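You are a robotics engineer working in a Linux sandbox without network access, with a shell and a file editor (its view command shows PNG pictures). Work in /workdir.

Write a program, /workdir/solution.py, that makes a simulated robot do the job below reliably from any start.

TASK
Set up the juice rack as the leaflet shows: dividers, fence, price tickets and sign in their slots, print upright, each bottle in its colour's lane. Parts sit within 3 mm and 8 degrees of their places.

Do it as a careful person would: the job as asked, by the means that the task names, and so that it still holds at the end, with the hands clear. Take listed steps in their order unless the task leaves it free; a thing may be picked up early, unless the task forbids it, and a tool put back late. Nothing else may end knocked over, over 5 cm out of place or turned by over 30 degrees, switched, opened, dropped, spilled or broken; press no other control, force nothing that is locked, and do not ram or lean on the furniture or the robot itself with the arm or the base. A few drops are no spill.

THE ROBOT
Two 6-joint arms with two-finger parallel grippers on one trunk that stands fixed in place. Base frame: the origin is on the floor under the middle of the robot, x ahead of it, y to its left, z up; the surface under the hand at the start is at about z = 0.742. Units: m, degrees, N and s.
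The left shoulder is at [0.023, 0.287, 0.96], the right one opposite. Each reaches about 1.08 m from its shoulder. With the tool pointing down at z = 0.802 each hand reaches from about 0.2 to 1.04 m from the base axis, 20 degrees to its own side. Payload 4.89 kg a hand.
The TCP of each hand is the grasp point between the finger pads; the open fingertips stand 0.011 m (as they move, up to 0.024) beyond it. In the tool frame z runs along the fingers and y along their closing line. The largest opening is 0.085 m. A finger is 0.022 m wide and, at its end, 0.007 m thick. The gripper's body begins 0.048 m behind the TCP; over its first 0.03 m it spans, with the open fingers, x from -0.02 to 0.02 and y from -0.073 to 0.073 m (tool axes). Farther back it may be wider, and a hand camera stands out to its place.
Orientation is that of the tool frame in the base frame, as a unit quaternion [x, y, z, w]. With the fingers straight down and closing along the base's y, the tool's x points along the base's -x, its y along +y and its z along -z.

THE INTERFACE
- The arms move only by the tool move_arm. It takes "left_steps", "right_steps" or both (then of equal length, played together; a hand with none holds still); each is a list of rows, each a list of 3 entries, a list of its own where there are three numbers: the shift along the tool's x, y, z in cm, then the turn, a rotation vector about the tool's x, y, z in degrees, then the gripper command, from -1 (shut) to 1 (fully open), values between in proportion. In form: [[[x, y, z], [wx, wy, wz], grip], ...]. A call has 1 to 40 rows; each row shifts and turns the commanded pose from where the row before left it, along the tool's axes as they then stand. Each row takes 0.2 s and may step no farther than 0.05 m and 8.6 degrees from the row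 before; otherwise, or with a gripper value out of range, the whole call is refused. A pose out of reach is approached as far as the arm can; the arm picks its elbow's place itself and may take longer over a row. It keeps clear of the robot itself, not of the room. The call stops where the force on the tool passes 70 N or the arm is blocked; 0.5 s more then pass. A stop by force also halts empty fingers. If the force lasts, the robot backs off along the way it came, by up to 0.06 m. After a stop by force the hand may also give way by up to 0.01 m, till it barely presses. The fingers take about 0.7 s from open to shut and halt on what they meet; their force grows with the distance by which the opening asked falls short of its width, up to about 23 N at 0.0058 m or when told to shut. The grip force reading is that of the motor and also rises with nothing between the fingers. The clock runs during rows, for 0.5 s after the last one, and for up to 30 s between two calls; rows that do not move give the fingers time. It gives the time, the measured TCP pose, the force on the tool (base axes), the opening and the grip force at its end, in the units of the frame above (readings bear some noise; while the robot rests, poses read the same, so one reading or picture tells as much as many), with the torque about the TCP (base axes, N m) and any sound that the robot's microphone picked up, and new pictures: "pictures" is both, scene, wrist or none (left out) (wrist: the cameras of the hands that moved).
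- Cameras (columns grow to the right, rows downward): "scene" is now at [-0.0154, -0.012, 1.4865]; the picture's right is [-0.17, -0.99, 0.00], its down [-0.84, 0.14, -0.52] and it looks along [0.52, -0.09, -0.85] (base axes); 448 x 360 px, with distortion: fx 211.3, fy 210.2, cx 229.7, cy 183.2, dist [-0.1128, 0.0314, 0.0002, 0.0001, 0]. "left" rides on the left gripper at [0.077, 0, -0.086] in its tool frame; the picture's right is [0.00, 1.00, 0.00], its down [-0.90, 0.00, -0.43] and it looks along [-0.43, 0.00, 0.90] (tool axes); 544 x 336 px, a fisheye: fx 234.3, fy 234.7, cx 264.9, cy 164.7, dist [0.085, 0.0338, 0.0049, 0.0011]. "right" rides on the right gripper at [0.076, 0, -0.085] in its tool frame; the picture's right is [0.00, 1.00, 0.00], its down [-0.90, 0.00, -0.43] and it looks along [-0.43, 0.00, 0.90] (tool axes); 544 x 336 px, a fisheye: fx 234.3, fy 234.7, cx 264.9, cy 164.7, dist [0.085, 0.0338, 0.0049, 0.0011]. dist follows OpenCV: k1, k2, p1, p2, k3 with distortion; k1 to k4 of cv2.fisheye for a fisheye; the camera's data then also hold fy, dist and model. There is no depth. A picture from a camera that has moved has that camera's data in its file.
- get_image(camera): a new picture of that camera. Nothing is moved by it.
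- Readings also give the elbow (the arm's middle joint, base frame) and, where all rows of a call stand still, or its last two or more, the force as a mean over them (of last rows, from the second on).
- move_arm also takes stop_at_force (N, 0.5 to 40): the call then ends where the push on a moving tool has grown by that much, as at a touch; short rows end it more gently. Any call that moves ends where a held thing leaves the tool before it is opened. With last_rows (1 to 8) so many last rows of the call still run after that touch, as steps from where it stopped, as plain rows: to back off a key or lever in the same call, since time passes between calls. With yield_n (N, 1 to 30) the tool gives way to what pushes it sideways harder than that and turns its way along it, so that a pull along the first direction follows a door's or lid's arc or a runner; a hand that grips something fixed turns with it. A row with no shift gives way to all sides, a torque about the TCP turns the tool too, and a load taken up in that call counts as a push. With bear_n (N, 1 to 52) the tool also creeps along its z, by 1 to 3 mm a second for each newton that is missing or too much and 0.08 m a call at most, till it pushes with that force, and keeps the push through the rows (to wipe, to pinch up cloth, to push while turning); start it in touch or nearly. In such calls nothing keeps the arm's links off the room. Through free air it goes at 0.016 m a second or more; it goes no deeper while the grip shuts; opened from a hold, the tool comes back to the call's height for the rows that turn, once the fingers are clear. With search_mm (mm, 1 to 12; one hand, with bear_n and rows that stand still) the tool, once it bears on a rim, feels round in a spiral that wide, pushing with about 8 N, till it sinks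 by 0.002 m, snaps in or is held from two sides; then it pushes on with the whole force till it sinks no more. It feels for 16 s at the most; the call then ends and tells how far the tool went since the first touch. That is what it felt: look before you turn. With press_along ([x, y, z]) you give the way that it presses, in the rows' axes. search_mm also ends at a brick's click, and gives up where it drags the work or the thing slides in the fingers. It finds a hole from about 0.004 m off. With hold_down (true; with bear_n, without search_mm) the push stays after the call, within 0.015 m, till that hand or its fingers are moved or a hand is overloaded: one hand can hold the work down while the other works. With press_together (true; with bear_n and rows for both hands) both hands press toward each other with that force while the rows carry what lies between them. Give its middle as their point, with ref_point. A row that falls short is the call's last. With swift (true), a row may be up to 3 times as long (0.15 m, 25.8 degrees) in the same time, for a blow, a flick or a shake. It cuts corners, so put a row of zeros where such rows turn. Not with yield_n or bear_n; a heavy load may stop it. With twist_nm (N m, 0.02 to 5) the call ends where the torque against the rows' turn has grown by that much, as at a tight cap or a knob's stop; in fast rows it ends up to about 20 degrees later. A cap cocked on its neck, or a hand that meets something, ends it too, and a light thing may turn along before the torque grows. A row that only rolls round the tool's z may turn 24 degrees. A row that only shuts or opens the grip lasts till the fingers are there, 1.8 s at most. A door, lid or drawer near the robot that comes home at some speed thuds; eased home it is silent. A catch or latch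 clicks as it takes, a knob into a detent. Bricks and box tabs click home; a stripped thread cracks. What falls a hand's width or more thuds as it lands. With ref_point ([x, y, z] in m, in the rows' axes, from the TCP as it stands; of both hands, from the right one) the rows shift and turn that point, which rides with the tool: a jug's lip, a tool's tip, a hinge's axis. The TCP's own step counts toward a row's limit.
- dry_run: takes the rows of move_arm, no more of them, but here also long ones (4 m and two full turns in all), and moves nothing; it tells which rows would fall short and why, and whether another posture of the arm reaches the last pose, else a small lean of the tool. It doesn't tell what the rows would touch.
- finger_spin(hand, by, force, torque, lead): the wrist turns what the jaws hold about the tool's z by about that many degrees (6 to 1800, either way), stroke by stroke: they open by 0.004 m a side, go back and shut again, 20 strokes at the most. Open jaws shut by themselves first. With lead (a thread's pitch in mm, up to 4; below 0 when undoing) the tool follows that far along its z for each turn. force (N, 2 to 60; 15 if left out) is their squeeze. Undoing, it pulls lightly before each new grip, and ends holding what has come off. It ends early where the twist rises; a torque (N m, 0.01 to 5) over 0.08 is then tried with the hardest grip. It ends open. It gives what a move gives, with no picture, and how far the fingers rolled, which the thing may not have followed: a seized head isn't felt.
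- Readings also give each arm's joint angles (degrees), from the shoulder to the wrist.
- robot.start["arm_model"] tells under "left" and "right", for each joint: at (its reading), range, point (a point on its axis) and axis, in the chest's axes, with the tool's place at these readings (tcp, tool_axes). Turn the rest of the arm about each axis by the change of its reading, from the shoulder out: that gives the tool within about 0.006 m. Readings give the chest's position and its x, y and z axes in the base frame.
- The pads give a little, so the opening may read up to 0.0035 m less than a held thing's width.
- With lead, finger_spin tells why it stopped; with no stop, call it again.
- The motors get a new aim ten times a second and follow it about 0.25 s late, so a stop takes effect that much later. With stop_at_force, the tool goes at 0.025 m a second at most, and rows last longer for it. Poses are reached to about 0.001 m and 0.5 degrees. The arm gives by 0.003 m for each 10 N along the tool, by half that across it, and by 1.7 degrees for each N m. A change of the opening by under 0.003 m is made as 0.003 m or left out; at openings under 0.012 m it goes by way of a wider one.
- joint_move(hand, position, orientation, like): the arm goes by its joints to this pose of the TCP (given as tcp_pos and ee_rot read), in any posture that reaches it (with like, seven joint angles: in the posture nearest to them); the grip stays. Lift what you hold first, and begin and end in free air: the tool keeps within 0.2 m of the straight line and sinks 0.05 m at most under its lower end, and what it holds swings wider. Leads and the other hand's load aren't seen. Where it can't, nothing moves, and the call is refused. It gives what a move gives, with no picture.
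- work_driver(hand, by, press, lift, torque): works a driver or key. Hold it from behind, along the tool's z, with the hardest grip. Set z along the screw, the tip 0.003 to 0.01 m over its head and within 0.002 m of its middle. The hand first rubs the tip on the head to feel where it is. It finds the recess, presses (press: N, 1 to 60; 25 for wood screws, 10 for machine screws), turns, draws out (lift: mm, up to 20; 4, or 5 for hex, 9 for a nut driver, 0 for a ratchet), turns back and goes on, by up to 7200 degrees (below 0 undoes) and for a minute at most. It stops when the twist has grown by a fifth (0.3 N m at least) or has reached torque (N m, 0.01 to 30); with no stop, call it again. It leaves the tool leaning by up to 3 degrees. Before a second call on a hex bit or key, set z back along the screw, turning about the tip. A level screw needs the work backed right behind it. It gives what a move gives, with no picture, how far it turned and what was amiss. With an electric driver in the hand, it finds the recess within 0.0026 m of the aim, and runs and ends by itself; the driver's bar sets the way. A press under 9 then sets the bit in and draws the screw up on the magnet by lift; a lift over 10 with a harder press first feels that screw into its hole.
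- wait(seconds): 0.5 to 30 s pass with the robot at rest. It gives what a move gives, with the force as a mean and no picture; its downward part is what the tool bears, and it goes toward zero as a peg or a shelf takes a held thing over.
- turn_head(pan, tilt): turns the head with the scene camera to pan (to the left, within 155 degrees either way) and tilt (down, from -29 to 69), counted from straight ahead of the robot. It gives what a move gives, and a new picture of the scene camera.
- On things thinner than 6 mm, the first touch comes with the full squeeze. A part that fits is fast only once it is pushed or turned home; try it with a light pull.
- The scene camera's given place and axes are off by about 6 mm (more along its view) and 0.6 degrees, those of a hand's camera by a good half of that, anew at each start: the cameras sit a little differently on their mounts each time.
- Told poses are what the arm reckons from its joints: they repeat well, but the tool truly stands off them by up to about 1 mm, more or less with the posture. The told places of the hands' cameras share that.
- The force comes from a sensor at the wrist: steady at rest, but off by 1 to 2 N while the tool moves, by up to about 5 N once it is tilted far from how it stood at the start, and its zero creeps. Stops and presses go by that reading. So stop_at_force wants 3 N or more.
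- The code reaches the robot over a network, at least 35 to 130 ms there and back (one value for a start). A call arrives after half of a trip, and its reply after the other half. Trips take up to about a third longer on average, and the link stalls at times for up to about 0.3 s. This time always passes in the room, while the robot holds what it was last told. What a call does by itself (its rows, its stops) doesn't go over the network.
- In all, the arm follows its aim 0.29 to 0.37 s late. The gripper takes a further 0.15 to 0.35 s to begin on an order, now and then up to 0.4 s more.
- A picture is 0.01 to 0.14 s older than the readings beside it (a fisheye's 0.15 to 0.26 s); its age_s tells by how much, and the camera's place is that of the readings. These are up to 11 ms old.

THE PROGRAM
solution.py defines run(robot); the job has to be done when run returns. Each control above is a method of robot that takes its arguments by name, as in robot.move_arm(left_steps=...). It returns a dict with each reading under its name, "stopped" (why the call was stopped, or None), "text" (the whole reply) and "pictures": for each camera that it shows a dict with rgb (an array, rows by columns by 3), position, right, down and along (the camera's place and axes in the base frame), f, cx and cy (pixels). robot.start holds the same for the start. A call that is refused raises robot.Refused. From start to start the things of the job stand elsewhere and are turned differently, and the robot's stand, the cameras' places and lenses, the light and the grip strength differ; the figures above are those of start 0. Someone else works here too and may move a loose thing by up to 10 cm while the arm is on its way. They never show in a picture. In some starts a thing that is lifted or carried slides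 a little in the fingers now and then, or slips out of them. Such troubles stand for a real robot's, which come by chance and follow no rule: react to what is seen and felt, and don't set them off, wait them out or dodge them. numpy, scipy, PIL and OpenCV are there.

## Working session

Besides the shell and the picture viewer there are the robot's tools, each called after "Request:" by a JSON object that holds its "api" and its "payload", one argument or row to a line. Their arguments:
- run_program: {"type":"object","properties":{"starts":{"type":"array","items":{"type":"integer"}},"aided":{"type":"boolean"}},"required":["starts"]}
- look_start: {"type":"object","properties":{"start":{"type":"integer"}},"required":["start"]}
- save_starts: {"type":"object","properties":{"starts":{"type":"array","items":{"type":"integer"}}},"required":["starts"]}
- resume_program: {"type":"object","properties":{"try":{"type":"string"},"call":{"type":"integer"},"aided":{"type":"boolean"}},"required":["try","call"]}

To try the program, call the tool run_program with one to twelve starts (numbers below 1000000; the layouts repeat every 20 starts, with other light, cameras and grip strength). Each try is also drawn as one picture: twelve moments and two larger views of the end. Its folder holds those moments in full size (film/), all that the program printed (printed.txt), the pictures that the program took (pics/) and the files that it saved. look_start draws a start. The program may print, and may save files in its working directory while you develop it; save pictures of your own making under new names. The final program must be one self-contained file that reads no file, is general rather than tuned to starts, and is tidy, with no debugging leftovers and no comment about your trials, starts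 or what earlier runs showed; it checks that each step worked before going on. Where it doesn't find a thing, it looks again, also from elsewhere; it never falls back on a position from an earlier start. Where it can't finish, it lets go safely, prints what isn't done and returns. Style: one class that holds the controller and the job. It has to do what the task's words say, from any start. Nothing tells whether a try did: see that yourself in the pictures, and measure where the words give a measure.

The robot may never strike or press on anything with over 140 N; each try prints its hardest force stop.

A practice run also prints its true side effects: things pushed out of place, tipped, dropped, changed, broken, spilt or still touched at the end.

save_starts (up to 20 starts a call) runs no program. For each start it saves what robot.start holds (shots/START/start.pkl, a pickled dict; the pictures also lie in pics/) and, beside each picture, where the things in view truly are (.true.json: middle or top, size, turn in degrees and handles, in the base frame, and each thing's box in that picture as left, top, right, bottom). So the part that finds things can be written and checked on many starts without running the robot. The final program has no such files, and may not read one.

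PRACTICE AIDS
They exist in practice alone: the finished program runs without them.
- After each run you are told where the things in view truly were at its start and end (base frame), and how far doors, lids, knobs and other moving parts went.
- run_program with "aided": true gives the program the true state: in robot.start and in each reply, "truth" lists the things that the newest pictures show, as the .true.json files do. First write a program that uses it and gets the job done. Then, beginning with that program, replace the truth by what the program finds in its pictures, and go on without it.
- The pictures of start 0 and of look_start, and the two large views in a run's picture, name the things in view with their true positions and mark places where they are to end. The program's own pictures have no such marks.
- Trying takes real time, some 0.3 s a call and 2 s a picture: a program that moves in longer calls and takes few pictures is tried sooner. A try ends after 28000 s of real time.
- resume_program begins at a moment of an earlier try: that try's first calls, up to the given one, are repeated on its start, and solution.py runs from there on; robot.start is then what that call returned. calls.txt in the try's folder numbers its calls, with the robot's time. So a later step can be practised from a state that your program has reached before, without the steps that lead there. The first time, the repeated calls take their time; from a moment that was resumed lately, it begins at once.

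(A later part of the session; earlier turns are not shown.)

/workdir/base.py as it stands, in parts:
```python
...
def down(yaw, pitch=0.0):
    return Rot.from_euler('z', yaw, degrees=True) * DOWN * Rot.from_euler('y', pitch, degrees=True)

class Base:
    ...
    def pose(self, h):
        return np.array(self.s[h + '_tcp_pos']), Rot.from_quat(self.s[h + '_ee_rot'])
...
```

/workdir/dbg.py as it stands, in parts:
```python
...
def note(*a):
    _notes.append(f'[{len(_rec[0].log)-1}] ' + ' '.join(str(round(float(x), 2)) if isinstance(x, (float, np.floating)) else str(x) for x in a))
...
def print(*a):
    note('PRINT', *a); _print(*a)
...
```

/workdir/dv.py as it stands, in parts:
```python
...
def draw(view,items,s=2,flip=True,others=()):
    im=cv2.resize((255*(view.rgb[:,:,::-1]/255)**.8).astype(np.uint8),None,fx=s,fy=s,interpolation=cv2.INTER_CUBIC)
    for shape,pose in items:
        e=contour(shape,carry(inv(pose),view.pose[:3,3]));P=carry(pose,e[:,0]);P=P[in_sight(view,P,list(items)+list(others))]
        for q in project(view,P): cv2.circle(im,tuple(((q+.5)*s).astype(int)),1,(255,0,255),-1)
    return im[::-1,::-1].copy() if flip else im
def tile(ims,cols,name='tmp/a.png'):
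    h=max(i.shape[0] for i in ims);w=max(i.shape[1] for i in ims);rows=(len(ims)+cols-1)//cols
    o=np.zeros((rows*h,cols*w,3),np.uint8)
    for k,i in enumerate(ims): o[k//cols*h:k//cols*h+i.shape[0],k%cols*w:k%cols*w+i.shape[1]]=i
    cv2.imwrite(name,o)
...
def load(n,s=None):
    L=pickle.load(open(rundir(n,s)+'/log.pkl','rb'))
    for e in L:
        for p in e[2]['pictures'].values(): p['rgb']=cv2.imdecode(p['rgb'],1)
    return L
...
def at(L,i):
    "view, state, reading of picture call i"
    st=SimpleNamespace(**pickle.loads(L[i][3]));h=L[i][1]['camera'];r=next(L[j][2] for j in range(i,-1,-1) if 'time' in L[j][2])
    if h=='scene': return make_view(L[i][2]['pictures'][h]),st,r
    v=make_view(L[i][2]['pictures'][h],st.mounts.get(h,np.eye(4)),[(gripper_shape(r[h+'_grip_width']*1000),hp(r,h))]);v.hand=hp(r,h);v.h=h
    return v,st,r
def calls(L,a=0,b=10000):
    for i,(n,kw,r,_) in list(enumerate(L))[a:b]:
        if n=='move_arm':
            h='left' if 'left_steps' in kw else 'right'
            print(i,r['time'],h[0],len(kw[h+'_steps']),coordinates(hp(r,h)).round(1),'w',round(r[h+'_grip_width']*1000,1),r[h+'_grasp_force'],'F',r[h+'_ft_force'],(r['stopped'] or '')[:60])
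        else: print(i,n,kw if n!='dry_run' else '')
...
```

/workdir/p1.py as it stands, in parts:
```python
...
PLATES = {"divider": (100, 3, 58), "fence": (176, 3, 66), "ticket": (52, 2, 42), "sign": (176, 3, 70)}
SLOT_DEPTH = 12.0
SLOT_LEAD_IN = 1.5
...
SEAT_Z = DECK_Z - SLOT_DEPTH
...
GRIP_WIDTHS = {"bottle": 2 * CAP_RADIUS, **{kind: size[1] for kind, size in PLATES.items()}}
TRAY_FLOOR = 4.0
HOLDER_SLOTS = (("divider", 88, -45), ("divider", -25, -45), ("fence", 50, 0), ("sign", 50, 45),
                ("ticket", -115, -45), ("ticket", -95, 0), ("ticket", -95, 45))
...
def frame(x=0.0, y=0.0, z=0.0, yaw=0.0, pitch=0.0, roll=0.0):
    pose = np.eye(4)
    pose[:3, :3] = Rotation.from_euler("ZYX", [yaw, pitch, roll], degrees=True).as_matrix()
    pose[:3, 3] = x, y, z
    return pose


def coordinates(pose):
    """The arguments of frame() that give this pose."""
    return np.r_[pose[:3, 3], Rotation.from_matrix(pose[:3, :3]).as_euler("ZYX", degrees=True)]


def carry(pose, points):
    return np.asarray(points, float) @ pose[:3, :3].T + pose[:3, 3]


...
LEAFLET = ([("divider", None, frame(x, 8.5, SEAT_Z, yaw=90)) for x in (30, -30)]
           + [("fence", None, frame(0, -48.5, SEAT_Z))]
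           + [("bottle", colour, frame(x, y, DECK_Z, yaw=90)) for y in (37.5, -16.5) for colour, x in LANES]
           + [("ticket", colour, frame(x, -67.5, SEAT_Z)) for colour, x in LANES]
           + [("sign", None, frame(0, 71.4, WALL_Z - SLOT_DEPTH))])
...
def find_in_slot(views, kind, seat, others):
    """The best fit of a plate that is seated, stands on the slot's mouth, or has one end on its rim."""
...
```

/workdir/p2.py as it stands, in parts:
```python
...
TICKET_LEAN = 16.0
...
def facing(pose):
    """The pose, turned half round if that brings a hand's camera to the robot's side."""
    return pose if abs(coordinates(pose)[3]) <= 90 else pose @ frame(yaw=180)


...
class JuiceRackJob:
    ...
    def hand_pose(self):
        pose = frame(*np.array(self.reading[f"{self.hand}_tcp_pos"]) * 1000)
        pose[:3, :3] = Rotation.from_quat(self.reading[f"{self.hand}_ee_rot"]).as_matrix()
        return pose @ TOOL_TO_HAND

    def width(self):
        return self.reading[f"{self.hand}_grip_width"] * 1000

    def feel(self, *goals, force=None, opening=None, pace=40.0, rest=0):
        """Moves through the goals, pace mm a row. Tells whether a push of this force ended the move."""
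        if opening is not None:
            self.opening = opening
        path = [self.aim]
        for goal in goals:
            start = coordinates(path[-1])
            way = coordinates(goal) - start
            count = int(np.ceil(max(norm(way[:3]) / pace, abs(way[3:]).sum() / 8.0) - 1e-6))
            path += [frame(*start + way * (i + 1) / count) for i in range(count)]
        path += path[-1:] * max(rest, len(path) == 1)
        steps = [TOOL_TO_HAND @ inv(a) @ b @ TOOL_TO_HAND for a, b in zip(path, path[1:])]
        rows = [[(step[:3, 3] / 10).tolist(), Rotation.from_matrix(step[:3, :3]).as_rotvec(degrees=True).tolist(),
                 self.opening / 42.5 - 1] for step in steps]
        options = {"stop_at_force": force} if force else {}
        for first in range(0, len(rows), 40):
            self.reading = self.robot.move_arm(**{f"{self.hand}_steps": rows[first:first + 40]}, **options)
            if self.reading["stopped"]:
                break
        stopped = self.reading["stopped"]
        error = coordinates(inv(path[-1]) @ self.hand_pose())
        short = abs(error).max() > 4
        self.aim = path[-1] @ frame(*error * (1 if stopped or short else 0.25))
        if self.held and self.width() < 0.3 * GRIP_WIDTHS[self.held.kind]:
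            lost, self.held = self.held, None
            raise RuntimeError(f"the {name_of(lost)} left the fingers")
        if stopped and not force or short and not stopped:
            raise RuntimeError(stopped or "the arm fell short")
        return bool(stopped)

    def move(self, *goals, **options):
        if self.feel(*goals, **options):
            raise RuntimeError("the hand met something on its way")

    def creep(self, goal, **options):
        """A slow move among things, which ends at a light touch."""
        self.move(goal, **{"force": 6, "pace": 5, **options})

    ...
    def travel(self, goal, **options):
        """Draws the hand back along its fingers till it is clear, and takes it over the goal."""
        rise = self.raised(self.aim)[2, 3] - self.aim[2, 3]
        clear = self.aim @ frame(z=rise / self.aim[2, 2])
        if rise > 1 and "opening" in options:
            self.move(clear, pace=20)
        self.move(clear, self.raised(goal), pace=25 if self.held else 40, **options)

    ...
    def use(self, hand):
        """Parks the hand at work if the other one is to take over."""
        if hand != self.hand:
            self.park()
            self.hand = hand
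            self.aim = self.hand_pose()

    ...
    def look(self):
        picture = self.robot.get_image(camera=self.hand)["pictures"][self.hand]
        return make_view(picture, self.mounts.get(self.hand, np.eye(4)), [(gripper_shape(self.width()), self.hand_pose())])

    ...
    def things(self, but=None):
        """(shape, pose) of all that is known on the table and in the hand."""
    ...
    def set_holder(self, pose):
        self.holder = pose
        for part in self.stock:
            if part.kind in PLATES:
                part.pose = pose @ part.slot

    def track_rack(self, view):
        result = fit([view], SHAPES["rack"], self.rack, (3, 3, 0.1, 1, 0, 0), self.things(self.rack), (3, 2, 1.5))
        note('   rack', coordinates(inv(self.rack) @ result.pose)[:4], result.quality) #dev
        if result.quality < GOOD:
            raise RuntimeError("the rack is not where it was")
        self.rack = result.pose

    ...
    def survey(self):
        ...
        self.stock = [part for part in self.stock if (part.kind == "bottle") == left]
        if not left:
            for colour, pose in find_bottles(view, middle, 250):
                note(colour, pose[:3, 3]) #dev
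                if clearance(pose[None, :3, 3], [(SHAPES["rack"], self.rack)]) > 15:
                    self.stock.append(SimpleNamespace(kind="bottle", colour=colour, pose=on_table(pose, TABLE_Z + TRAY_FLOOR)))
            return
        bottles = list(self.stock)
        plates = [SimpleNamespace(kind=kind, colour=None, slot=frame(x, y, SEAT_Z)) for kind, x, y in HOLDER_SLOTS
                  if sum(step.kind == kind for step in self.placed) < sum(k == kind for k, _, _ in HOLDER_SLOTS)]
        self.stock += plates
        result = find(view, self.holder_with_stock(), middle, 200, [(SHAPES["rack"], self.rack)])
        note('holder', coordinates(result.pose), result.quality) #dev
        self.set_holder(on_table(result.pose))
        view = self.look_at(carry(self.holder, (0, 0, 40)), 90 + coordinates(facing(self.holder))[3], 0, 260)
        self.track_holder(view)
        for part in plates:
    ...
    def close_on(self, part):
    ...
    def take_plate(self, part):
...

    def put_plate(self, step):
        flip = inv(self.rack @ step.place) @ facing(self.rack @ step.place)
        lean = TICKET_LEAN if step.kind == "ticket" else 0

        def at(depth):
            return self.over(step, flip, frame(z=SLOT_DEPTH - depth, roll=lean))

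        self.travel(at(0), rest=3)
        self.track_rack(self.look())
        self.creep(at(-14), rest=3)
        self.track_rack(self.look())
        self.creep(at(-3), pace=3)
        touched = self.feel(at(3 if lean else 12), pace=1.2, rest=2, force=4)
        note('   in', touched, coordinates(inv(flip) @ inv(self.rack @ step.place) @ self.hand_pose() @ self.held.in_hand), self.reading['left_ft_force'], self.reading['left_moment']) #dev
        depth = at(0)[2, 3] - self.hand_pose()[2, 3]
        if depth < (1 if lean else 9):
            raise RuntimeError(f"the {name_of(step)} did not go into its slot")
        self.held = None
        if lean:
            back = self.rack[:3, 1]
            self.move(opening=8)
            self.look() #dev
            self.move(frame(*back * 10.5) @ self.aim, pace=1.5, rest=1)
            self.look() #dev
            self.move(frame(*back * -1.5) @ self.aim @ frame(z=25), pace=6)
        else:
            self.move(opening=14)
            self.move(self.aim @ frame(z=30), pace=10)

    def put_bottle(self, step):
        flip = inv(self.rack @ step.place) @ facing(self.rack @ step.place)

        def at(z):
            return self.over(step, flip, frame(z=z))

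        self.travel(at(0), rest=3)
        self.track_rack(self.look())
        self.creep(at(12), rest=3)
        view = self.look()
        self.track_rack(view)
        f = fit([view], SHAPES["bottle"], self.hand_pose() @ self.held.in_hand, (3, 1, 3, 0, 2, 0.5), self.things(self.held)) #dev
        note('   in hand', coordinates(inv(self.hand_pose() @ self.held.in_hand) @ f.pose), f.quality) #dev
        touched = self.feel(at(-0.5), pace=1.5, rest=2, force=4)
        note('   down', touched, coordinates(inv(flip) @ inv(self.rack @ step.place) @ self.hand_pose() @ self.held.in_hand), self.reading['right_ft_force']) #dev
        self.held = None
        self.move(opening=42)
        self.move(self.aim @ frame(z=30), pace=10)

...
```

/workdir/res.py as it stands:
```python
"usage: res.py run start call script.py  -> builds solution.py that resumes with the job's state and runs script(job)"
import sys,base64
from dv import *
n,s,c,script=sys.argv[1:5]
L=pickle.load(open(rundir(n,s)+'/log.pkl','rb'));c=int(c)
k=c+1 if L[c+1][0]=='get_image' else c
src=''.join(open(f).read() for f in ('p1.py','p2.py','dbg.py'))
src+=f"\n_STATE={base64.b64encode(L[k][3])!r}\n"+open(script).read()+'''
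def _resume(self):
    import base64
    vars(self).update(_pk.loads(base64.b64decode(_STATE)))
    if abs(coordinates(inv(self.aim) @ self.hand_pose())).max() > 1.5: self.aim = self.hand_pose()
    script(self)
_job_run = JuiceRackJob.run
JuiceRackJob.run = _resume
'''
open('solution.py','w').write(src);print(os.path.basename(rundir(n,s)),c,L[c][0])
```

Request:
{"api": "resume_program", "payload": {
  "try": "006_start0",
  "call": 9,
  "aided": true
}}

```text
start 0: the program crashed; ended at 60 s after 17 calls; force stops 0; side effects: none; picture: runs/008_start0/film.png
truly, at the start (base frame, m): grey juice rack middle [0.497, -0.022, 0.804], turned -6.0 degrees; red sign middle [0.469, 0.215, 0.781], turned 0.0 degrees; clear fence middle [0.469, 0.17, 0.779], turned 0.0 degrees; white divider middle [0.507, 0.125, 0.775], turned 0.0 degrees; white divider middle [0.394, 0.125, 0.775], turned 0.0 degrees; pink price ticket middle [0.304, 0.125, 0.767], turned 0.0 degrees; yellow price ticket middle [0.324, 0.215, 0.767], turned 0.0 degrees; green price ticket middle [0.324, 0.17, 0.767], turned 0.0 degrees; pink juice bottle middle [0.458, -0.16, 0.803], turned -105.0 degrees; pink juice bottle middle [0.335, -0.23, 0.803], turned -96.0 degrees; yellow juice bottle middle [0.398, -0.228, 0.803], turned -88.0 degrees; yellow juice bottle middle [0.332, -0.164, 0.803], turned -62.0 degrees; green juice bottle middle [0.461, -0.225, 0.803], turned -71.0 degrees; green juice bottle middle [0.395, -0.162, 0.803], turned -79.0 degrees; grey parts holder middle [0.419, 0.17, 0.75], turned -90.0 degrees; silver foot middle [0.514, 0.295, 0.761], turned 90.0 degrees
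truly, at the end (base frame, m): grey juice rack middle [0.497, -0.022, 0.804], turned -6.0 degrees; red sign middle [0.469, 0.215, 0.781], turned 0.0 degrees; clear fence middle [0.491, -0.07, 0.785], turned -6.0 degrees; white divider middle [0.507, 0.125, 0.775], turned 0.0 degrees; white divider middle [0.394, 0.125, 0.775], turned 0.0 degrees; pink price ticket middle [0.304, 0.125, 0.767], turned 0.0 degrees; yellow price ticket middle [0.324, 0.215, 0.767], turned 0.0 degrees; green price ticket middle [0.324, 0.17, 0.767], turned 0.0 degrees; pink juice bottle middle [0.458, -0.16, 0.803], turned -105.0 degrees; pink juice bottle middle [0.335, -0.23, 0.803], turned -96.0 degrees; yellow juice bottle middle [0.398, -0.228, 0.803], turned -88.0 degrees; yellow juice bottle middle [0.332, -0.164, 0.803], turned -62.0 degrees; green juice bottle middle [0.461, -0.225, 0.803], turned -71.0 degrees; green juice bottle middle [0.395, -0.162, 0.803], turned -79.0 degrees; bottle tray middle [0.396, -0.195, 0.756], turned -88.0 degrees; orange t-shirt middle [0.631, -0.43, 0.762], its own corners (two of the hem, then the upper outer ends) [[0.58, -0.453, 0.743], [0.635, -0.424, 0.742], [0.663, -0.492, 0.741], [0.587, -0.315, 0.741]], the middle of its top edge [0.676, -0.395, 0.742], 22% lying open
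real 54
Traceback (most recent call last):
  File "solution.py", line 824, in run
    _job[0] = JuiceRackJob(r); _job[0].run()
                               ~~~~~~~~~~~^^
  File "solution.py", line 884, in _resume
    script(self)
    ~~~~~~^^^^^^
  File "solution.py", line 867, in script
    self.travel(self.rack @ step.place @ frame(40, -130) @ flip, rest=3, opening=60)
    ~~~~~~~~~~~^^^^^^^^^^^^^^^^^^^^^^^^^^^^^^^^^^^^^^^^^^^^^^^^^^^^^^^^^^^^^^^^^^^^^
  File "solution.py", line 553, in travel
    self.move(clear, self.raised(goal), pace=25 if self.held else 40, **options)
    ~~~~~~~~~^^^^^^^^^^^^^^^^^^^^^^^^^^^^^^^^^^^^^^^^^^^^^^^^^^^^^^^^^^^^^^^^^^^
  File "solution.py", line 534, in move
    if self.feel(*goals, **options):
       ~~~~~~~~~^^^^^^^^^^^^^^^^^^^
  File "solution.py", line 530, in feel
    raise RuntimeError(stopped or "the arm fell short")
RuntimeError: the arm fell short
```

```bash
cd /workdir; grep -v STOP runs/008*/notes.txt | sed 's/array//'
```

```text
[0] fence grip [-25.   0.  68.]
[2]    holder [ 0.75  0.19 -0.05 -0.1 ] 0.75
[4]    holder [-0.12  0.02  0.01  0.11] 0.7
[6]    width 2.7
[8] fence 1 0
[11]    rack [ 0.57 -0.21  0.04 -0.18] 0.69
[12]       above [ 0.73  0.21 18.37  0.3  -0.22  0.24] [0.2, -0.1, 0.1] (([ 0.2, -0.2, 17.9]), 0, [0.764, 0.831])
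[13]       pushed [-1.07 -0.38  4.02  0.19 -0.11  0.11] [-2.7, 0.6, 1.4] (([-0.8, -0.4,  5.9]), 3, [0.747, 0.823])
[14]       open [ 1.16  0.38  4.32  0.19 -0.11  0.11] [-0.2, -0.2, 0.1] (([-0.8, -0.4,  5.9]), 3, [0.747, 0.823])
[17] TEXT left hand out of reach, approached as far as the arm can: row 5 (row 5: the arm would meet the other arm; short by 0.026 m and 0.0 degrees)
```

```bash
cd /workdir; python -c "
from dv import *
L=load(8,0); calls(L,8); print([L[i][2]['left_moment'] for i in (12,13,14)])
ims=[]
for i in (7,11,15):
    v,st,r=at(L,i); im=draw(v,[],4); ims.append(im[900:1344,800:1500]); 
L=load(7,0)
for i in (5,22,27):
    v,st,r=at(L,i); im=draw(v,[],8); ims.append(im[1400:1844+200,1950:2650]); 
L=load(6,0)
v,st,r=at(L,22); im=draw(v,[],8); ims+= [im[2000:2500,850:1550],im[2000:2500,1450:2150],im[2000:2500,2400:3100]]
tile(ims,3)
"
```

```text
8 40.8 l 3 [444.2 170.8 834.1  -0.1   0.1  -0. ] w 2.7 18.4 F [-0.2, 0.1, -0.6] 
9 45.3 l 19 [467.2 -66.8 959.9  -6.3  -0.1   0.1] w 2.7 18.2 F [-0.1, 0.4, -0.5] 
10 48.6 l 13 [467.6 -67.3 840.   -6.3  -0.1   0.1] w 2.7 18.3 F [0.3, 0.1, 0.0] 
11 get_image {'camera': 'left'}
12 50.1 l 3 [467.3 -67.1 832.5  -6.3  -0.1   0.2] w 2.7 17.6 F [0.2, -0.1, 0.1] 
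13 53.9 l 18 [465.6 -67.3 818.2  -6.4   0.    0.1] w 2.7 18.4 F [-2.7, 0.6, 1.4] stopped in row 16 (left hand): the force on the tool changed
14 56.0 l 5 [467.9 -66.8 818.5  -6.4   0.    0.1] w 14.1 0.0 F [-0.2, -0.2, 0.1] 
15 get_image {'camera': 'left'}
16 58.0 l 5 [467.7 -66.8 915.9  -6.4   0.    0. ] w 14.1 0.1 F [0.1, 0.1, 0.0] 
17 60.3 l 8 [ 508.7 -179.1  914.9   -6.8    0.2   -0. ] w 60.0 0.1 F [-0.1, 0.2, 0.1] 
[[0.02, 0.04, 0.01], [-0.03, 0.05, 0.01], [0.03, -0.03, -0.01]]
```

View /workdir/tmp/a.png

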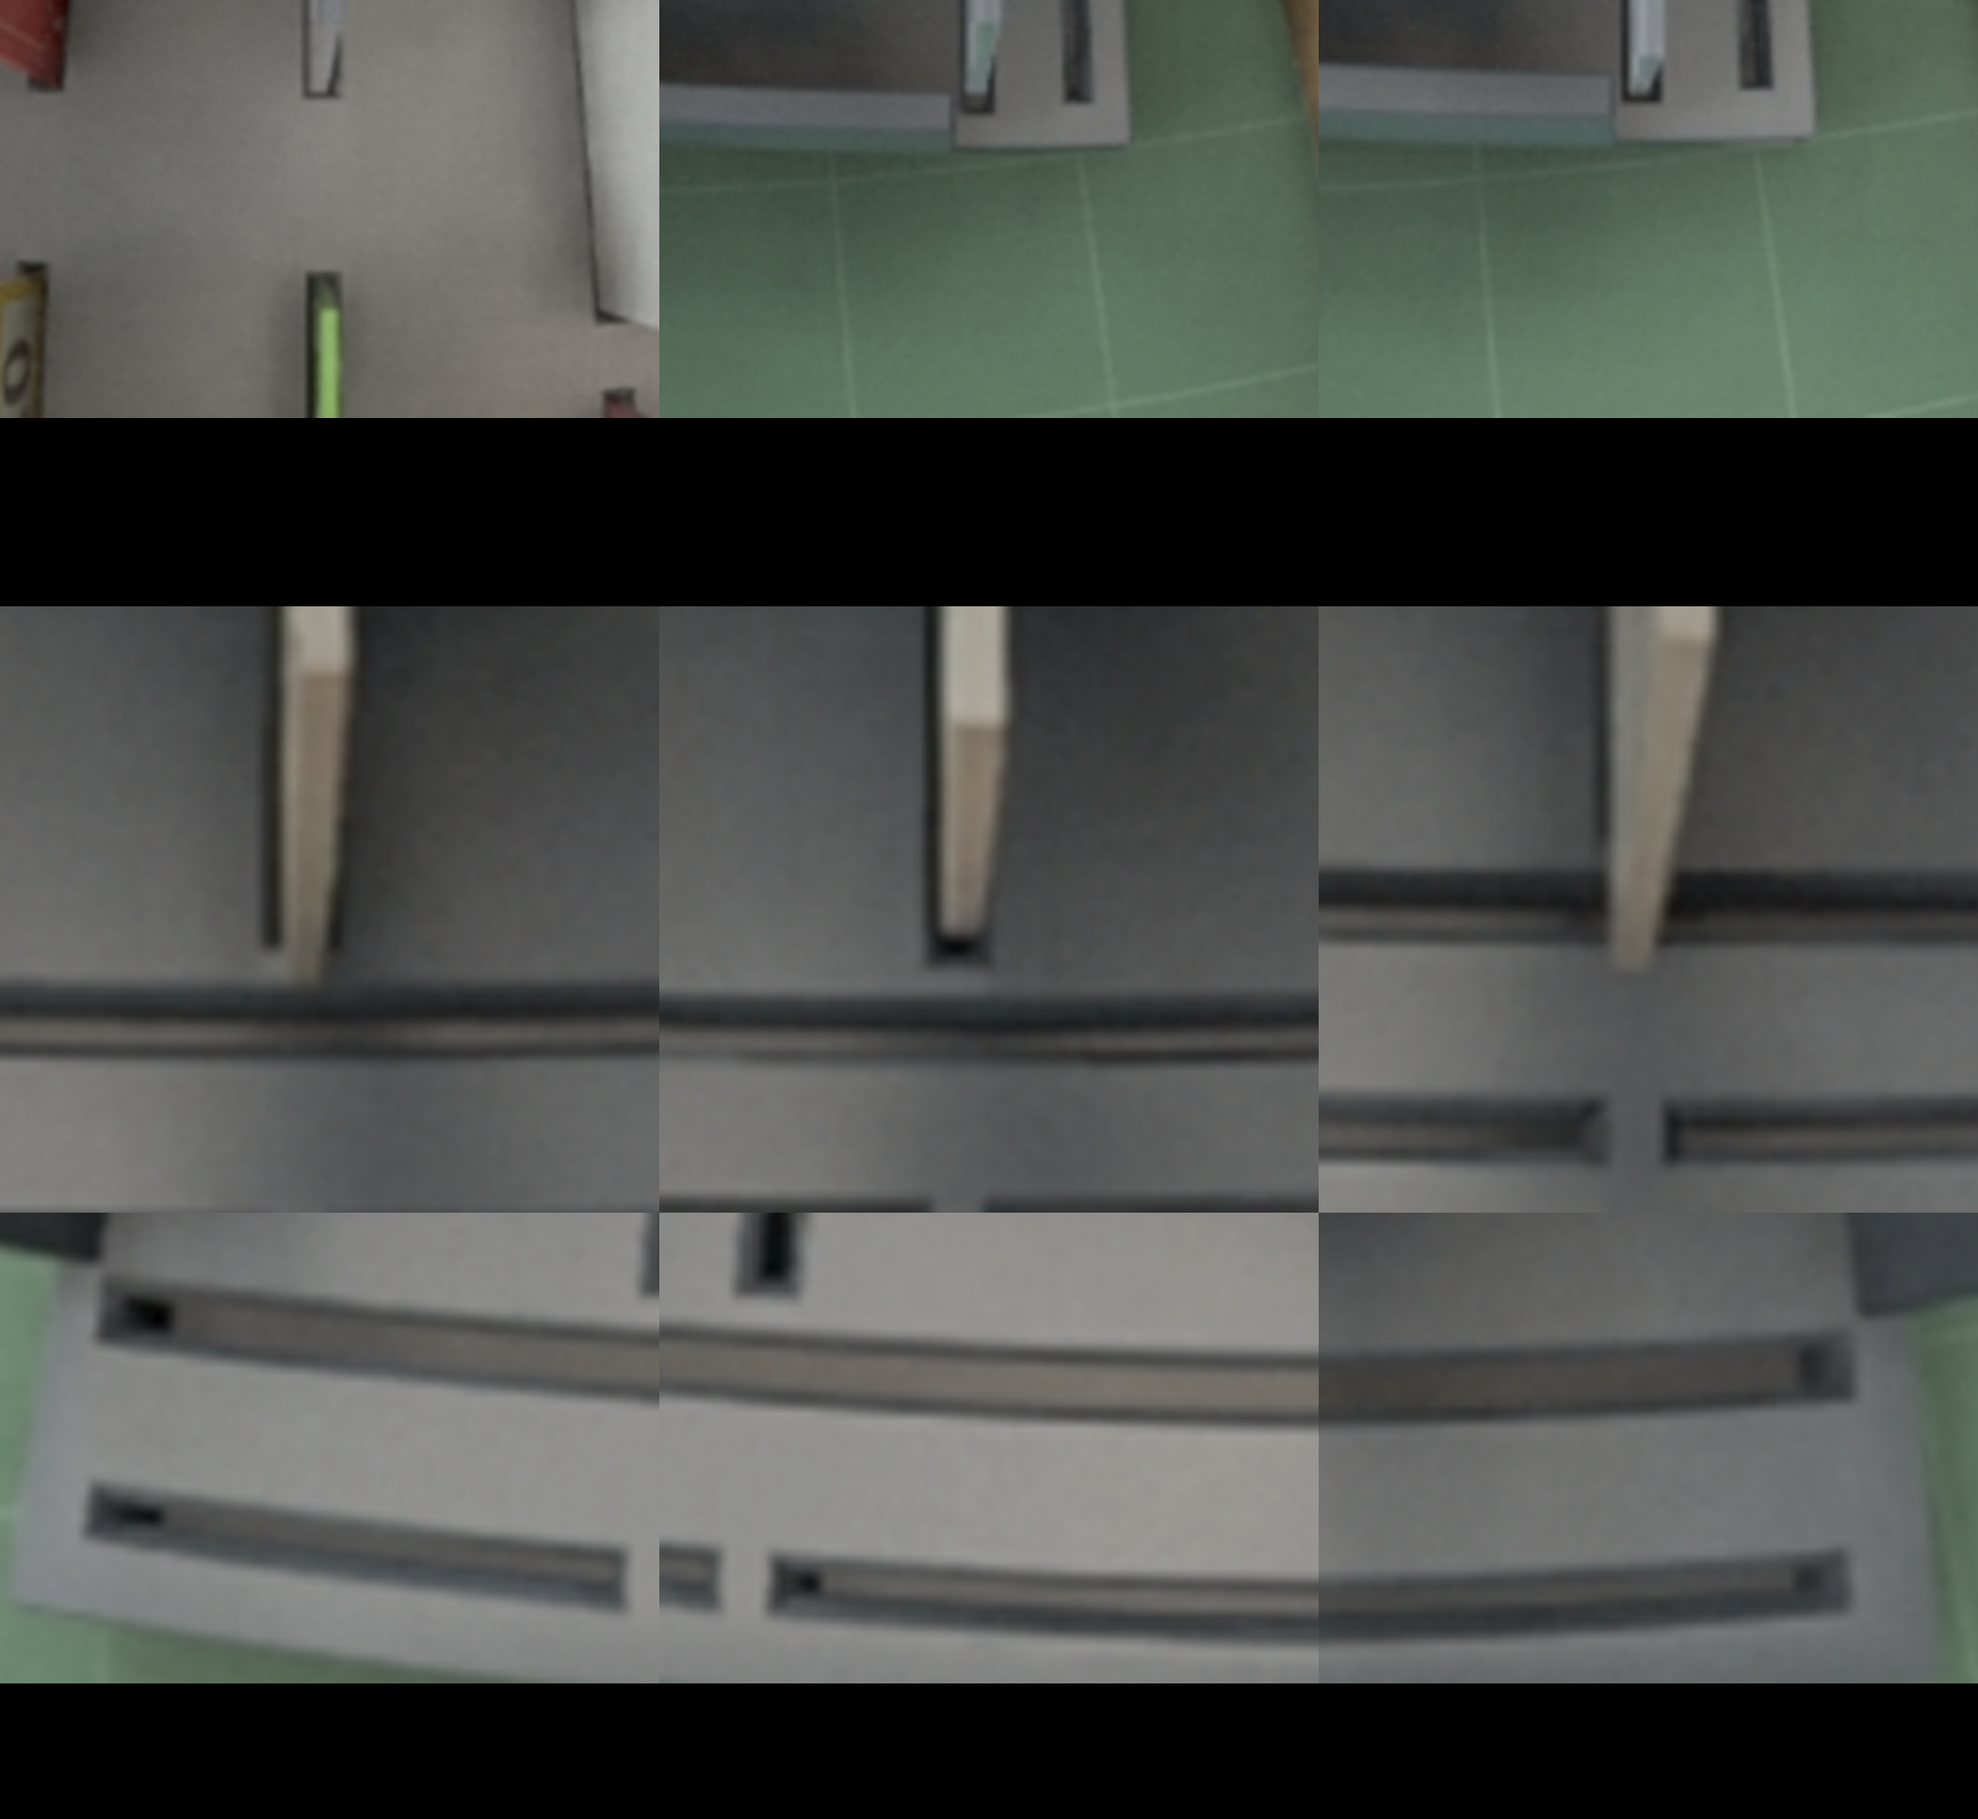

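```bash
cd /workdir; python - <<'E'
s=open('p2.py').read()
a=s.index("        stopped = self.reading[\"stopped\"]\n");b=s.index("        if self.held and self.width()")
s=s[:a]+'''        stopped, pose = self.reading["stopped"], self.hand_pose()
        self.aim = path[-1]
        if stopped:
            self.aim = min((a @ frame(*coordinates(inv(a) @ b) * share) for a, b in zip(path, path[1:])
                            for share in np.linspace(0, 1, 11)), key=lambda aim: norm(coordinates(inv(aim) @ pose)))
        error = coordinates(inv(self.aim) @ pose)
        short = abs(error).max() > 4
        self.aim = self.aim @ frame(*error * (1 if short else 0 if force else 0.25))
'''+s[b:]
a=s.index("    def put_plate(");b=s.index("    def put_bottle(")
s=s[:a]+'''    def seat(self, step):
        """Sets one corner into the slot, slides it to the slot's end and swings the other corner down."""
        part, half = self.held, PLATES[step.kind][0] / 2
        flip = inv(self.rack @ step.place) @ facing(self.rack @ step.place)
        lean, floor, push = (TICKET_LEAN, 3.5, 5) if step.kind == "ticket" else (0, SLOT_DEPTH, 10)
        tilt = np.degrees(floor / (2 * half))
        end = -1

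        def at(depth, gap, pitch):
            corner = frame(end * (half - gap), 0, -depth, pitch=end * pitch)
            return (self.rack @ step.place @ frame(z=SLOT_DEPTH, roll=lean) @ flip @ corner @ frame(-end * half)
                    @ inv(part.in_hand))

        def rep(tag, t=None): #dev
            note('     ', tag, t, coordinates(inv(self.rack @ step.place @ flip) @ self.hand_pose() @ part.in_hand), self.reading['left_ft_force'], truth(self, part, self.rack @ step.place @ flip)) #dev
        if norm((self.aim - at(-14, 4, tilt))[:3, 3]) > 30:
            self.travel(at(0, 4, tilt), rest=3)
            self.track_rack(self.look())
        self.creep(at(-14, 4, tilt), rest=3)
        self.track_rack(self.look())
        rep('above') #dev
        self.feel(at(floor + 3, 4, tilt), pace=1.5, force=push)
        rep('floor') #dev
        sag = (self.hand_pose() - at(floor, 4, tilt))[2, 3]
        part.in_hand = frame(z=-sag) @ part.in_hand
        touched = self.feel(at(floor - 0.5, 3.5, tilt), at(floor - 0.5, -6, tilt), pace=0.8, force=3.5)
        rep('end', touched) #dev
        gap = -end * (inv(at(floor, 0, tilt)) @ self.hand_pose())[0, 3] - floor * np.radians(tilt)
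        touched = self.feel(at(0.7 * floor, gap - 0.8, 0), at(floor + 3, gap - 0.4, 0), pace=1.2, force=push)
        rep('down', touched) #dev
        return

    def put_plate(self, step):
        self.seat(step)
        self.held = None
        if step.kind == "ticket":
            back = self.rack[:3, 1]
            self.move(opening=12)
            self.move(frame(*back * 10) @ self.aim, pace=1.5, rest=1)
            view = self.look()
            self.move(frame(*back * -1) @ self.aim @ frame(z=25), pace=6)
        else:
            self.move(opening=14)
            view = self.look()
        return view

'''+s[b:]
open('p2.py','w').write(s)
s=open('p1.py').read()
s=s.replace("SLOT_DEPTH = 12.0","SLOT_DEPTH = 11.0").replace("TRAY_FLOOR = 4.0","TRAY_FLOOR = HOLDER_FLOOR = 4.0")
open('p1.py','w').write(s)
s=open('p2.py').read()
s=s.replace("slot=frame(x, y, SEAT_Z)","slot=frame(x, y, HOLDER_FLOOR)")
open('p2.py','w').write(s)
s=open('dbg.py').read()
s+='''
def truth(job, part, pose):
    ht = PLATES[part.kind][2] if part.kind in PLATES else 115; exp = carry(pose, (0, 0, ht / 2))
    T = [t for t in job.reading.get('truth', []) if part.kind in t['name'] and 'holder' not in t['name'] and 'tray' not in t['name']]
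    if not T: return None
    t = min(T, key=lambda t: norm(np.array(t['centre']) * 1000 - exp))
    return f"TRUE {((np.array(t['centre']) * 1000 - exp) @ pose[:3, :3]).round(1)} {t.get('tilt')} {t['foot_top_z']}"
'''
open('dbg.py','w').write(s)
E
cat > e2.py <<'E'
def script(self):
    self.hand = 'right'; self.aim = self.hand_pose(); self.use('left')
    self.stock = [SimpleNamespace(kind=kind, colour=None, slot=frame(x, y, HOLDER_FLOOR)) for kind, x, y in HOLDER_SLOTS]
    self.set_holder(self.holder)
    for kind, index, trials in (('divider', 0, [(1.5, 0), (-1.5, -0.8)]), ('fence', 2, [(1.5, 0), (-1.5, 0.8)]), ('ticket', 10, [(0, 0), (1.5, 0.7), (-1.5, -0.8)]), ('sign', 12, [(0, 0), (1.5, -0.7)])):
        part = next(p for p in self.stock if p.kind == kind)
        step = SimpleNamespace(kind=kind, colour=None, place=LEAFLET[index][2])
        self.take_plate(part)
        lean = TICKET_LEAN if kind == 'ticket' else 0
        height = PLATES[kind][2]
        flip = inv(self.rack @ step.place) @ facing(self.rack @ step.place)
        for k, (x, y) in enumerate(trials):
            note(kind, x, y)
            part.in_hand = frame(-x, -y) @ part.in_hand
            views = [self.put_plate(step)]
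            self.placed.append(step)
            self.travel(self.rack @ step.place @ frame(0, 130 if kind == 'divider' else -130) @ flip @ frame(40), rest=3, opening=60)
            self.placed.pop()
            views.append(self.look())
            f = find_in_slot(views, kind, self.rack @ step.place, self.things())
            note('      seen', coordinates(inv(self.rack @ step.place @ frame(z=height / 2)) @ f.pose @ frame(z=height / 2)), f.share, truth(self, part, self.rack @ step.place))
            if k == len(trials) - 1: break
            part.pose = f.pose
            grip = self.rack @ step.place @ frame(*carry(inv(self.rack @ step.place) @ f.pose, (0, 0, height - (7 if lean else 11))), roll=lean) @ frame(z=17 if lean else 13) @ flip
            self.travel(grip @ frame(z=100), opening=14)
            self.move(grip @ frame(z=30), pace=15); self.creep(grip)
            self.close_on(part)
            self.move(frame(z=25) @ self.aim, pace=5)
        self.placed.append(step)
E
python res.py 6 0 9 e2.py
```

```text
006_start0 9 move_arm
```

Request:
{"api": "resume_program", "payload": {
  "try": "006_start0",
  "call": 9,
  "aided": true
}}

```text
start 0: the program crashed; ended at 183 s after 79 calls; force stops 0; side effects: none; picture: runs/009_start0/film.png
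truly, at the start (base frame, m): grey juice rack middle [0.497, -0.022, 0.804], turned -6.0 degrees; red sign middle [0.469, 0.215, 0.781], turned 0.0 degrees; clear fence middle [0.469, 0.17, 0.779], turned 0.0 degrees; white divider middle [0.507, 0.125, 0.775], turned 0.0 degrees; white divider middle [0.394, 0.125, 0.775], turned 0.0 degrees; pink price ticket middle [0.304, 0.125, 0.767], turned 0.0 degrees; yellow price ticket middle [0.324, 0.215, 0.767], turned 0.0 degrees; green price ticket middle [0.324, 0.17, 0.767], turned 0.0 degrees; pink juice bottle middle [0.458, -0.16, 0.803], turned -105.0 degrees; pink juice bottle middle [0.335, -0.23, 0.803], turned -96.0 degrees; yellow juice bottle middle [0.398, -0.228, 0.803], turned -88.0 degrees; yellow juice bottle middle [0.332, -0.164, 0.803], turned -62.0 degrees; green juice bottle middle [0.461, -0.225, 0.803], turned -71.0 degrees; green juice bottle middle [0.395, -0.162, 0.803], turned -79.0 degrees; grey parts holder middle [0.419, 0.17, 0.75], turned -90.0 degrees; silver foot middle [0.514, 0.295, 0.761], turned 90.0 degrees
truly, at the end (base frame, m): grey juice rack middle [0.497, -0.022, 0.804], turned -6.0 degrees; red sign middle [0.469, 0.215, 0.781], turned 0.0 degrees; clear fence middle [0.492, -0.07, 0.78], turned -6.0 degrees; white divider middle [0.529, -0.017, 0.776], turned 84.0 degrees; white divider middle [0.394, 0.125, 0.775], turned 0.0 degrees; pink price ticket middle [0.304, 0.125, 0.767], turned 0.0 degrees; yellow price ticket middle [0.324, 0.215, 0.767], turned 0.0 degrees; green price ticket middle [0.324, 0.17, 0.767], turned 0.0 degrees; pink juice bottle middle [0.458, -0.16, 0.803], turned -105.0 degrees; pink juice bottle middle [0.335, -0.23, 0.803], turned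 -96.0 degrees; yellow juice bottle middle [0.398, -0.228, 0.803], turned -88.0 degrees; yellow juice bottle middle [0.332, -0.164, 0.803], turned -62.0 degrees; green juice bottle middle [0.461, -0.225, 0.803], turned -71.0 degrees; green juice bottle middle [0.395, -0.162, 0.803], turned -79.0 degrees; grey parts holder middle [0.419, 0.17, 0.75], turned -90.0 degrees; blue towel middle [0.335, 0.355, 0.767], its own corners [[0.417, 0.388, 0.768], [0.342, 0.334, 0.752], [0.387, 0.268, 0.756], [0.307, 0.432, 0.748]], 21% lying open
real 251
Traceback (most recent call last):
  File "solution.py", line 845, in run
    _job[0] = JuiceRackJob(r); _job[0].run()
                               ~~~~~~~~~~~^^
  File "solution.py", line 891, in _resume
    script(self)
    ~~~~~~^^^^^^
  File "solution.py", line 864, in script
    self.take_plate(part)
    ~~~~~~~~~~~~~~~^^^^^^
  File "solution.py", line 693, in take_plate
    self.move(self.aim @ frame(z=20), pace=7)
    ~~~~~~~~~^^^^^^^^^^^^^^^^^^^^^^^^^^^^^^^^
  File "solution.py", line 538, in move
    if self.feel(*goals, **options):
       ~~~~~~~~~^^^^^^^^^^^^^^^^^^^
  File "solution.py", line 532, in feel
    raise RuntimeError(f"the {name_of(lost)} left the fingers")
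RuntimeError: the ticket left the fingers
```

```bash
cd /workdir; grep -v 'STOP.*as was asked' runs/009*/notes.txt
```

```text
[1] divider grip [20.  0. 60.]
[3]    holder [-0.07  0.04 -0.01 -0.1 ] 0.91
[5]    holder [ 0.51  0.02 -0.08  0.08] 0.75
[7]    width 2.7
[9] divider 1.5 0
[11]    rack [-0.31 -0.04  0.08 -0.  ] 0.78
[13]    rack [ 0.26 -0.    0.12  0.04] 0.61
[13]       above None [ 2.96 -0.89 31.76 -0.18 -6.38  0.05] [0.2, 0.2, 0.2] TRUE [ 1.4 -1.3 31.8] 6 [0.774, 0.842]
[14]       floor None [ 2.29 -0.38  5.24 -0.19 -6.46  0.13] [-0.9, 0.7, 5.4] TRUE [ 0.4 -1.4  4.8] 6 [0.747, 0.816]
[15]       end True [-0.92 -0.05  6.4  -0.19 -6.62  0.14] [0.1, 2.1, -0.1] TRUE [-2.7 -0.8  5.8] 6 [0.748, 0.817]
[16]       down False [-1.62 -0.54 -0.2  -0.09 -0.2   0.18] [-0.2, 6.3, 6.7] TRUE [-0.6 -1.5 -0.2] 0 [0.747, 0.805]
[21]       seen [ 0.59 -0.18 -0.23 -0.07 -0.    0.16] 0.93 TRUE [-0.6 -1.5 -0.2] 0 [0.747, 0.805]
[25]    width 2.7
[26] divider -1.5 -0.8
[28]    rack [-0.07 -0.29  0.12  0.01] 0.57
[28]       above None [ 4.16 -0.09 30.44  0.06 -6.26 -0.15] [0.2, 0.4, -0.8] TRUE [-1.3 -1.7 27.6] 6 [0.769, 0.838]
[29]       floor None [ 3.96  0.08  7.23  0.05 -6.17 -0.07] [-0.6, 0.9, 1.2] TRUE [-1.3 -1.7  4.6] 6 [0.747, 0.815]
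[30]       end True [ 3.26  0.23  6.24 -0.04 -6.58  0.04] [-0.2, 0.6, 0.2] TRUE [-2.4 -0.8  4.6] 6 [0.747, 0.815]
[31]       down False [ 2.87  0.01  0.5  -0.1  -0.24  0.01] [-1.0, 2.2, 6.8] TRUE [-0.3 -1.6 -0.4] 0 [0.747, 0.805]
[36]       seen [ 0.91 -0.18 -0.2  -0.05 -0.13  0.13] 0.92 TRUE [-0.3 -1.6 -0.4] 0 [0.747, 0.805]
[36] fence grip [-25.   0.  68.]
[38]    holder [ 0.15 -0.16 -0.04 -0.07] 0.75
[40]    holder [0.01 0.18 0.02 0.1 ] 0.69
[42]    width 2.7
[44] fence 1.5 0
[46]    rack [ 0.29  0.41 -0.04 -0.02] 0.76
[48]    rack [ 0.49 -0.28 -0.04 -0.29] 0.61
[48]       above None [ 2.97 -0.57 30.67  0.27 -3.45 -0.04] [0.4, 0.1, -0.3] TRUE [ 2.3 -1.  30.7] 4 [0.773, 0.849]
[49]       floor None [ 3.51 -0.9   5.13 -0.07 -3.57 -0.13] [1.2, 0.4, 6.4] TRUE [ 3.3 -0.9  4.7] 4 [0.747, 0.824]
[50]       end True [-1.25 -0.9   5.59 -0.18 -3.57 -0.13] [1.5, -1.1, -0.1] TRUE [-1.8 -0.5  5.7] 4 [0.747, 0.824]
[51]       down True [-1.56 -0.89  0.03 -0.07 -0.1   0.24] [1.3, 0.3, 1.3] TRUE [-0.7 -1.4 -0.3] 0 [0.747, 0.813]
[56]       seen [-1.    0.15 -0.89 -0.1  -0.09 -0.28] 0.9 TRUE [-0.7 -1.4 -0.3] 0 [0.747, 0.813]
[60]    width 3.3
[61] fence -1.5 0.8
[63]    rack [-0.14 -0.13 -0.03  0.18] 0.69
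[63]       above None [ 4.12  0.39 30.46 -0.26 -3.74  0.21] [-0.1, 0.5, -0.3] TRUE [ 1.1  1.  30.8] 4 [0.773, 0.85]
[64]       floor None [ 4.09 -0.47  4.71 -0.13 -4.11 -0.23] [-0.6, -2.9, 4.9] TRUE [ 1.2 -0.   4.8] 4 [0.747, 0.824]
[65]       end True [ 1.56 -0.86  4.72 -0.12 -3.77 -0.37] [-0.4, -1.4, 0.1] TRUE [-1.8 -0.4  4.8] 3 [0.747, 0.823]
[66]       down False [ 0.65 -0.92 -0.41 -0.14 -0.21 -0.23] [-3.0, -1.9, 7.6] TRUE [ 0.2 -0.1 -0.2] 1 [0.747, 0.813]
[71]       seen [-0.11  0.2  -0.04  0.19  0.28 -0.3 ] 0.94 TRUE [ 0.2 -0.1 -0.2] 0 [0.747, 0.813]
[71] ticket grip [ 0.  0. 52.]
[73]    holder [-0.56  0.42  0.02 -0.  ] 0.75
[75]    holder [ 0.51 -0.29 -0.01 -0.03] 0.76
[77]    width 2.1
[79] STOP stopped in row 3 (left hand): the held thing left the tool; the commanded pose is now the measured one
```

```bash
cd /workdir; python - <<'E'
s=open('e2.py').read()
s=s.replace("(('divider', 0, [(1.5, 0), (-1.5, -0.8)]), ('fence', 2, [(1.5, 0), (-1.5, 0.8)]), ","(").replace("[(0, 0), (1.5, 0.7), (-1.5, -0.8)]","[(0, 0), (1.5, 0.7), (-1.5, -0.8), (0, 0)]")
s=s.replace("        self.take_plate(part)\n","""        for _ in range(3):
            try:
                self.take_plate(part); break
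            except RuntimeError as e:
                note(e); self.stock.append(part)
""")
open('e2.py','w').write(s)
E
python res.py 6 0 9 e2.py; head -12 runs/009_start0/calls.txt; python -c "
from dv import *
L=load(9); calls(L,74)"
```

```text
006_start0 9 move_arm
1 5.1 s move_arm
2 5.2 s get_image
3 8.5 s move_arm
4 8.6 s get_image
5 12.7 s move_arm
6 12.8 s get_image
7 17.0 s move_arm
8 17.1 s get_image
9 27.6 s move_arm
10 29.3 s move_arm
11 33.1 s move_arm
12 33.1 s get_image
74 177.2 l 20 [304.9 125.4 832.7  -0.   -0.2   0.1] w 14.4 0.0 F [-0.1, 0.3, 0.5] 
75 get_image {'camera': 'left'}
76 179.7 l 8 [305.3 125.6 798.3  -0.   -0.2   0.1] w 14.4 0.1 F [0.1, 0.2, 0.2] 
77 181.2 l 1 [305.3 125.6 798.3  -0.   -0.2   0.1] w 2.1 17.1 F [0.0, -0.1, 0.7] 
78 get_image {'camera': 'left'}
79 182.6 l 3 [305.  125.8 818.3  -0.   -0.2   0.1] w 0.0 17.3 F [-0.1, -0.1, 0.2] stopped in row 3 (left hand): the held thing left the tool; 
```

Request:
{"api": "resume_program", "payload": {
  "try": "006_start0",
  "call": 9,
  "aided": true
}}

```text
start 0: the program crashed; ended at 54 s after 12 calls; force stops 0; side effects: rack ticket pink is still touched; juice pink is still touched; picture: runs/010_start0/film.png
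truly, at the start (base frame, m): grey juice rack middle [0.497, -0.022, 0.804], turned -6.0 degrees; red sign middle [0.469, 0.215, 0.781], turned 0.0 degrees; clear fence middle [0.469, 0.17, 0.779], turned 0.0 degrees; white divider middle [0.507, 0.125, 0.775], turned 0.0 degrees; white divider middle [0.394, 0.125, 0.775], turned 0.0 degrees; pink price ticket middle [0.304, 0.125, 0.767], turned 0.0 degrees; yellow price ticket middle [0.324, 0.215, 0.767], turned 0.0 degrees; green price ticket middle [0.324, 0.17, 0.767], turned 0.0 degrees; pink juice bottle middle [0.458, -0.16, 0.803], turned -105.0 degrees; pink juice bottle middle [0.335, -0.23, 0.803], turned -96.0 degrees; yellow juice bottle middle [0.398, -0.228, 0.803], turned -88.0 degrees; yellow juice bottle middle [0.332, -0.164, 0.803], turned -62.0 degrees; green juice bottle middle [0.461, -0.225, 0.803], turned -71.0 degrees; green juice bottle middle [0.395, -0.162, 0.803], turned -79.0 degrees; grey parts holder middle [0.419, 0.17, 0.75], turned -90.0 degrees; silver foot middle [0.514, 0.295, 0.761], turned 90.0 degrees
truly, at the end (base frame, m): grey juice rack middle [0.497, -0.022, 0.804], turned -6.0 degrees; red sign middle [0.469, 0.215, 0.781], turned 0.0 degrees; clear fence middle [0.469, 0.17, 0.779], turned 0.0 degrees; white divider middle [0.507, 0.125, 0.775], turned 0.0 degrees; white divider middle [0.394, 0.125, 0.775], turned 0.0 degrees; pink price ticket middle [0.491, -0.099, 0.81], turned -7.0 degrees; yellow price ticket middle [0.324, 0.215, 0.767], turned 0.0 degrees; green price ticket middle [0.324, 0.17, 0.767], turned 0.0 degrees; pink juice bottle middle [0.458, -0.16, 0.804], turned -105.0 degrees; pink juice bottle middle [0.335, -0.23, 0.803], turned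 -96.0 degrees; yellow juice bottle middle [0.398, -0.228, 0.803], turned -88.0 degrees; yellow juice bottle middle [0.332, -0.164, 0.803], turned -62.0 degrees; green juice bottle middle [0.461, -0.226, 0.803], turned -71.0 degrees; green juice bottle middle [0.395, -0.162, 0.803], turned -79.0 degrees; bottle tray middle [0.396, -0.195, 0.756], turned -88.0 degrees; folded orange t-shirt middle [0.349, -0.425, 0.771], turned -89.0 degrees
real 39
Traceback (most recent call last):
  File "solution.py", line 845, in run
    _job[0] = JuiceRackJob(r); _job[0].run()
                               ~~~~~~~~~~~^^
  File "solution.py", line 895, in _resume
    script(self)
    ~~~~~~^^^^^^
  File "solution.py", line 875, in script
    views = [self.put_plate(step)]
             ~~~~~~~~~~~~~~^^^^^^
  File "solution.py", line 748, in put_plate
    self.seat(step)
    ~~~~~~~~~^^^^^^
  File "solution.py", line 733, in seat
    self.creep(at(-14, 4, tilt), rest=3)
    ~~~~~~~~~~^^^^^^^^^^^^^^^^^^^^^^^^^^
  File "solution.py", line 543, in creep
    self.move(goal, **{"force": 6, "pace": 5, **options})
    ~~~~~~~~~^^^^^^^^^^^^^^^^^^^^^^^^^^^^^^^^^^^^^^^^^^^^
  File "solution.py", line 539, in move
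    raise RuntimeError("the hand met something on its way")
RuntimeError: the hand met something on its way
```

```bash
cd /workdir; grep -v 'STOP.*as was asked' runs/010*/notes.txt
```

```text
[1] ticket grip [ 0.  0. 52.]
[3]    holder [ 0.48  0.23  0.02 -0.02] 0.86
[5]    holder [ 0.01 -0.12 -0.02 -0.12] 0.77
[7]    width 2.1
[9] ticket 0 0
[11]    rack [-0.08 -0.28  0.03 -0.04] 0.76
```

```bash
cd /workdir; sed -i "s/('ticket', 10,/('ticket', 9,/" e2.py; python res.py 6 0 9 e2.py
```

```text
006_start0 9 move_arm
```

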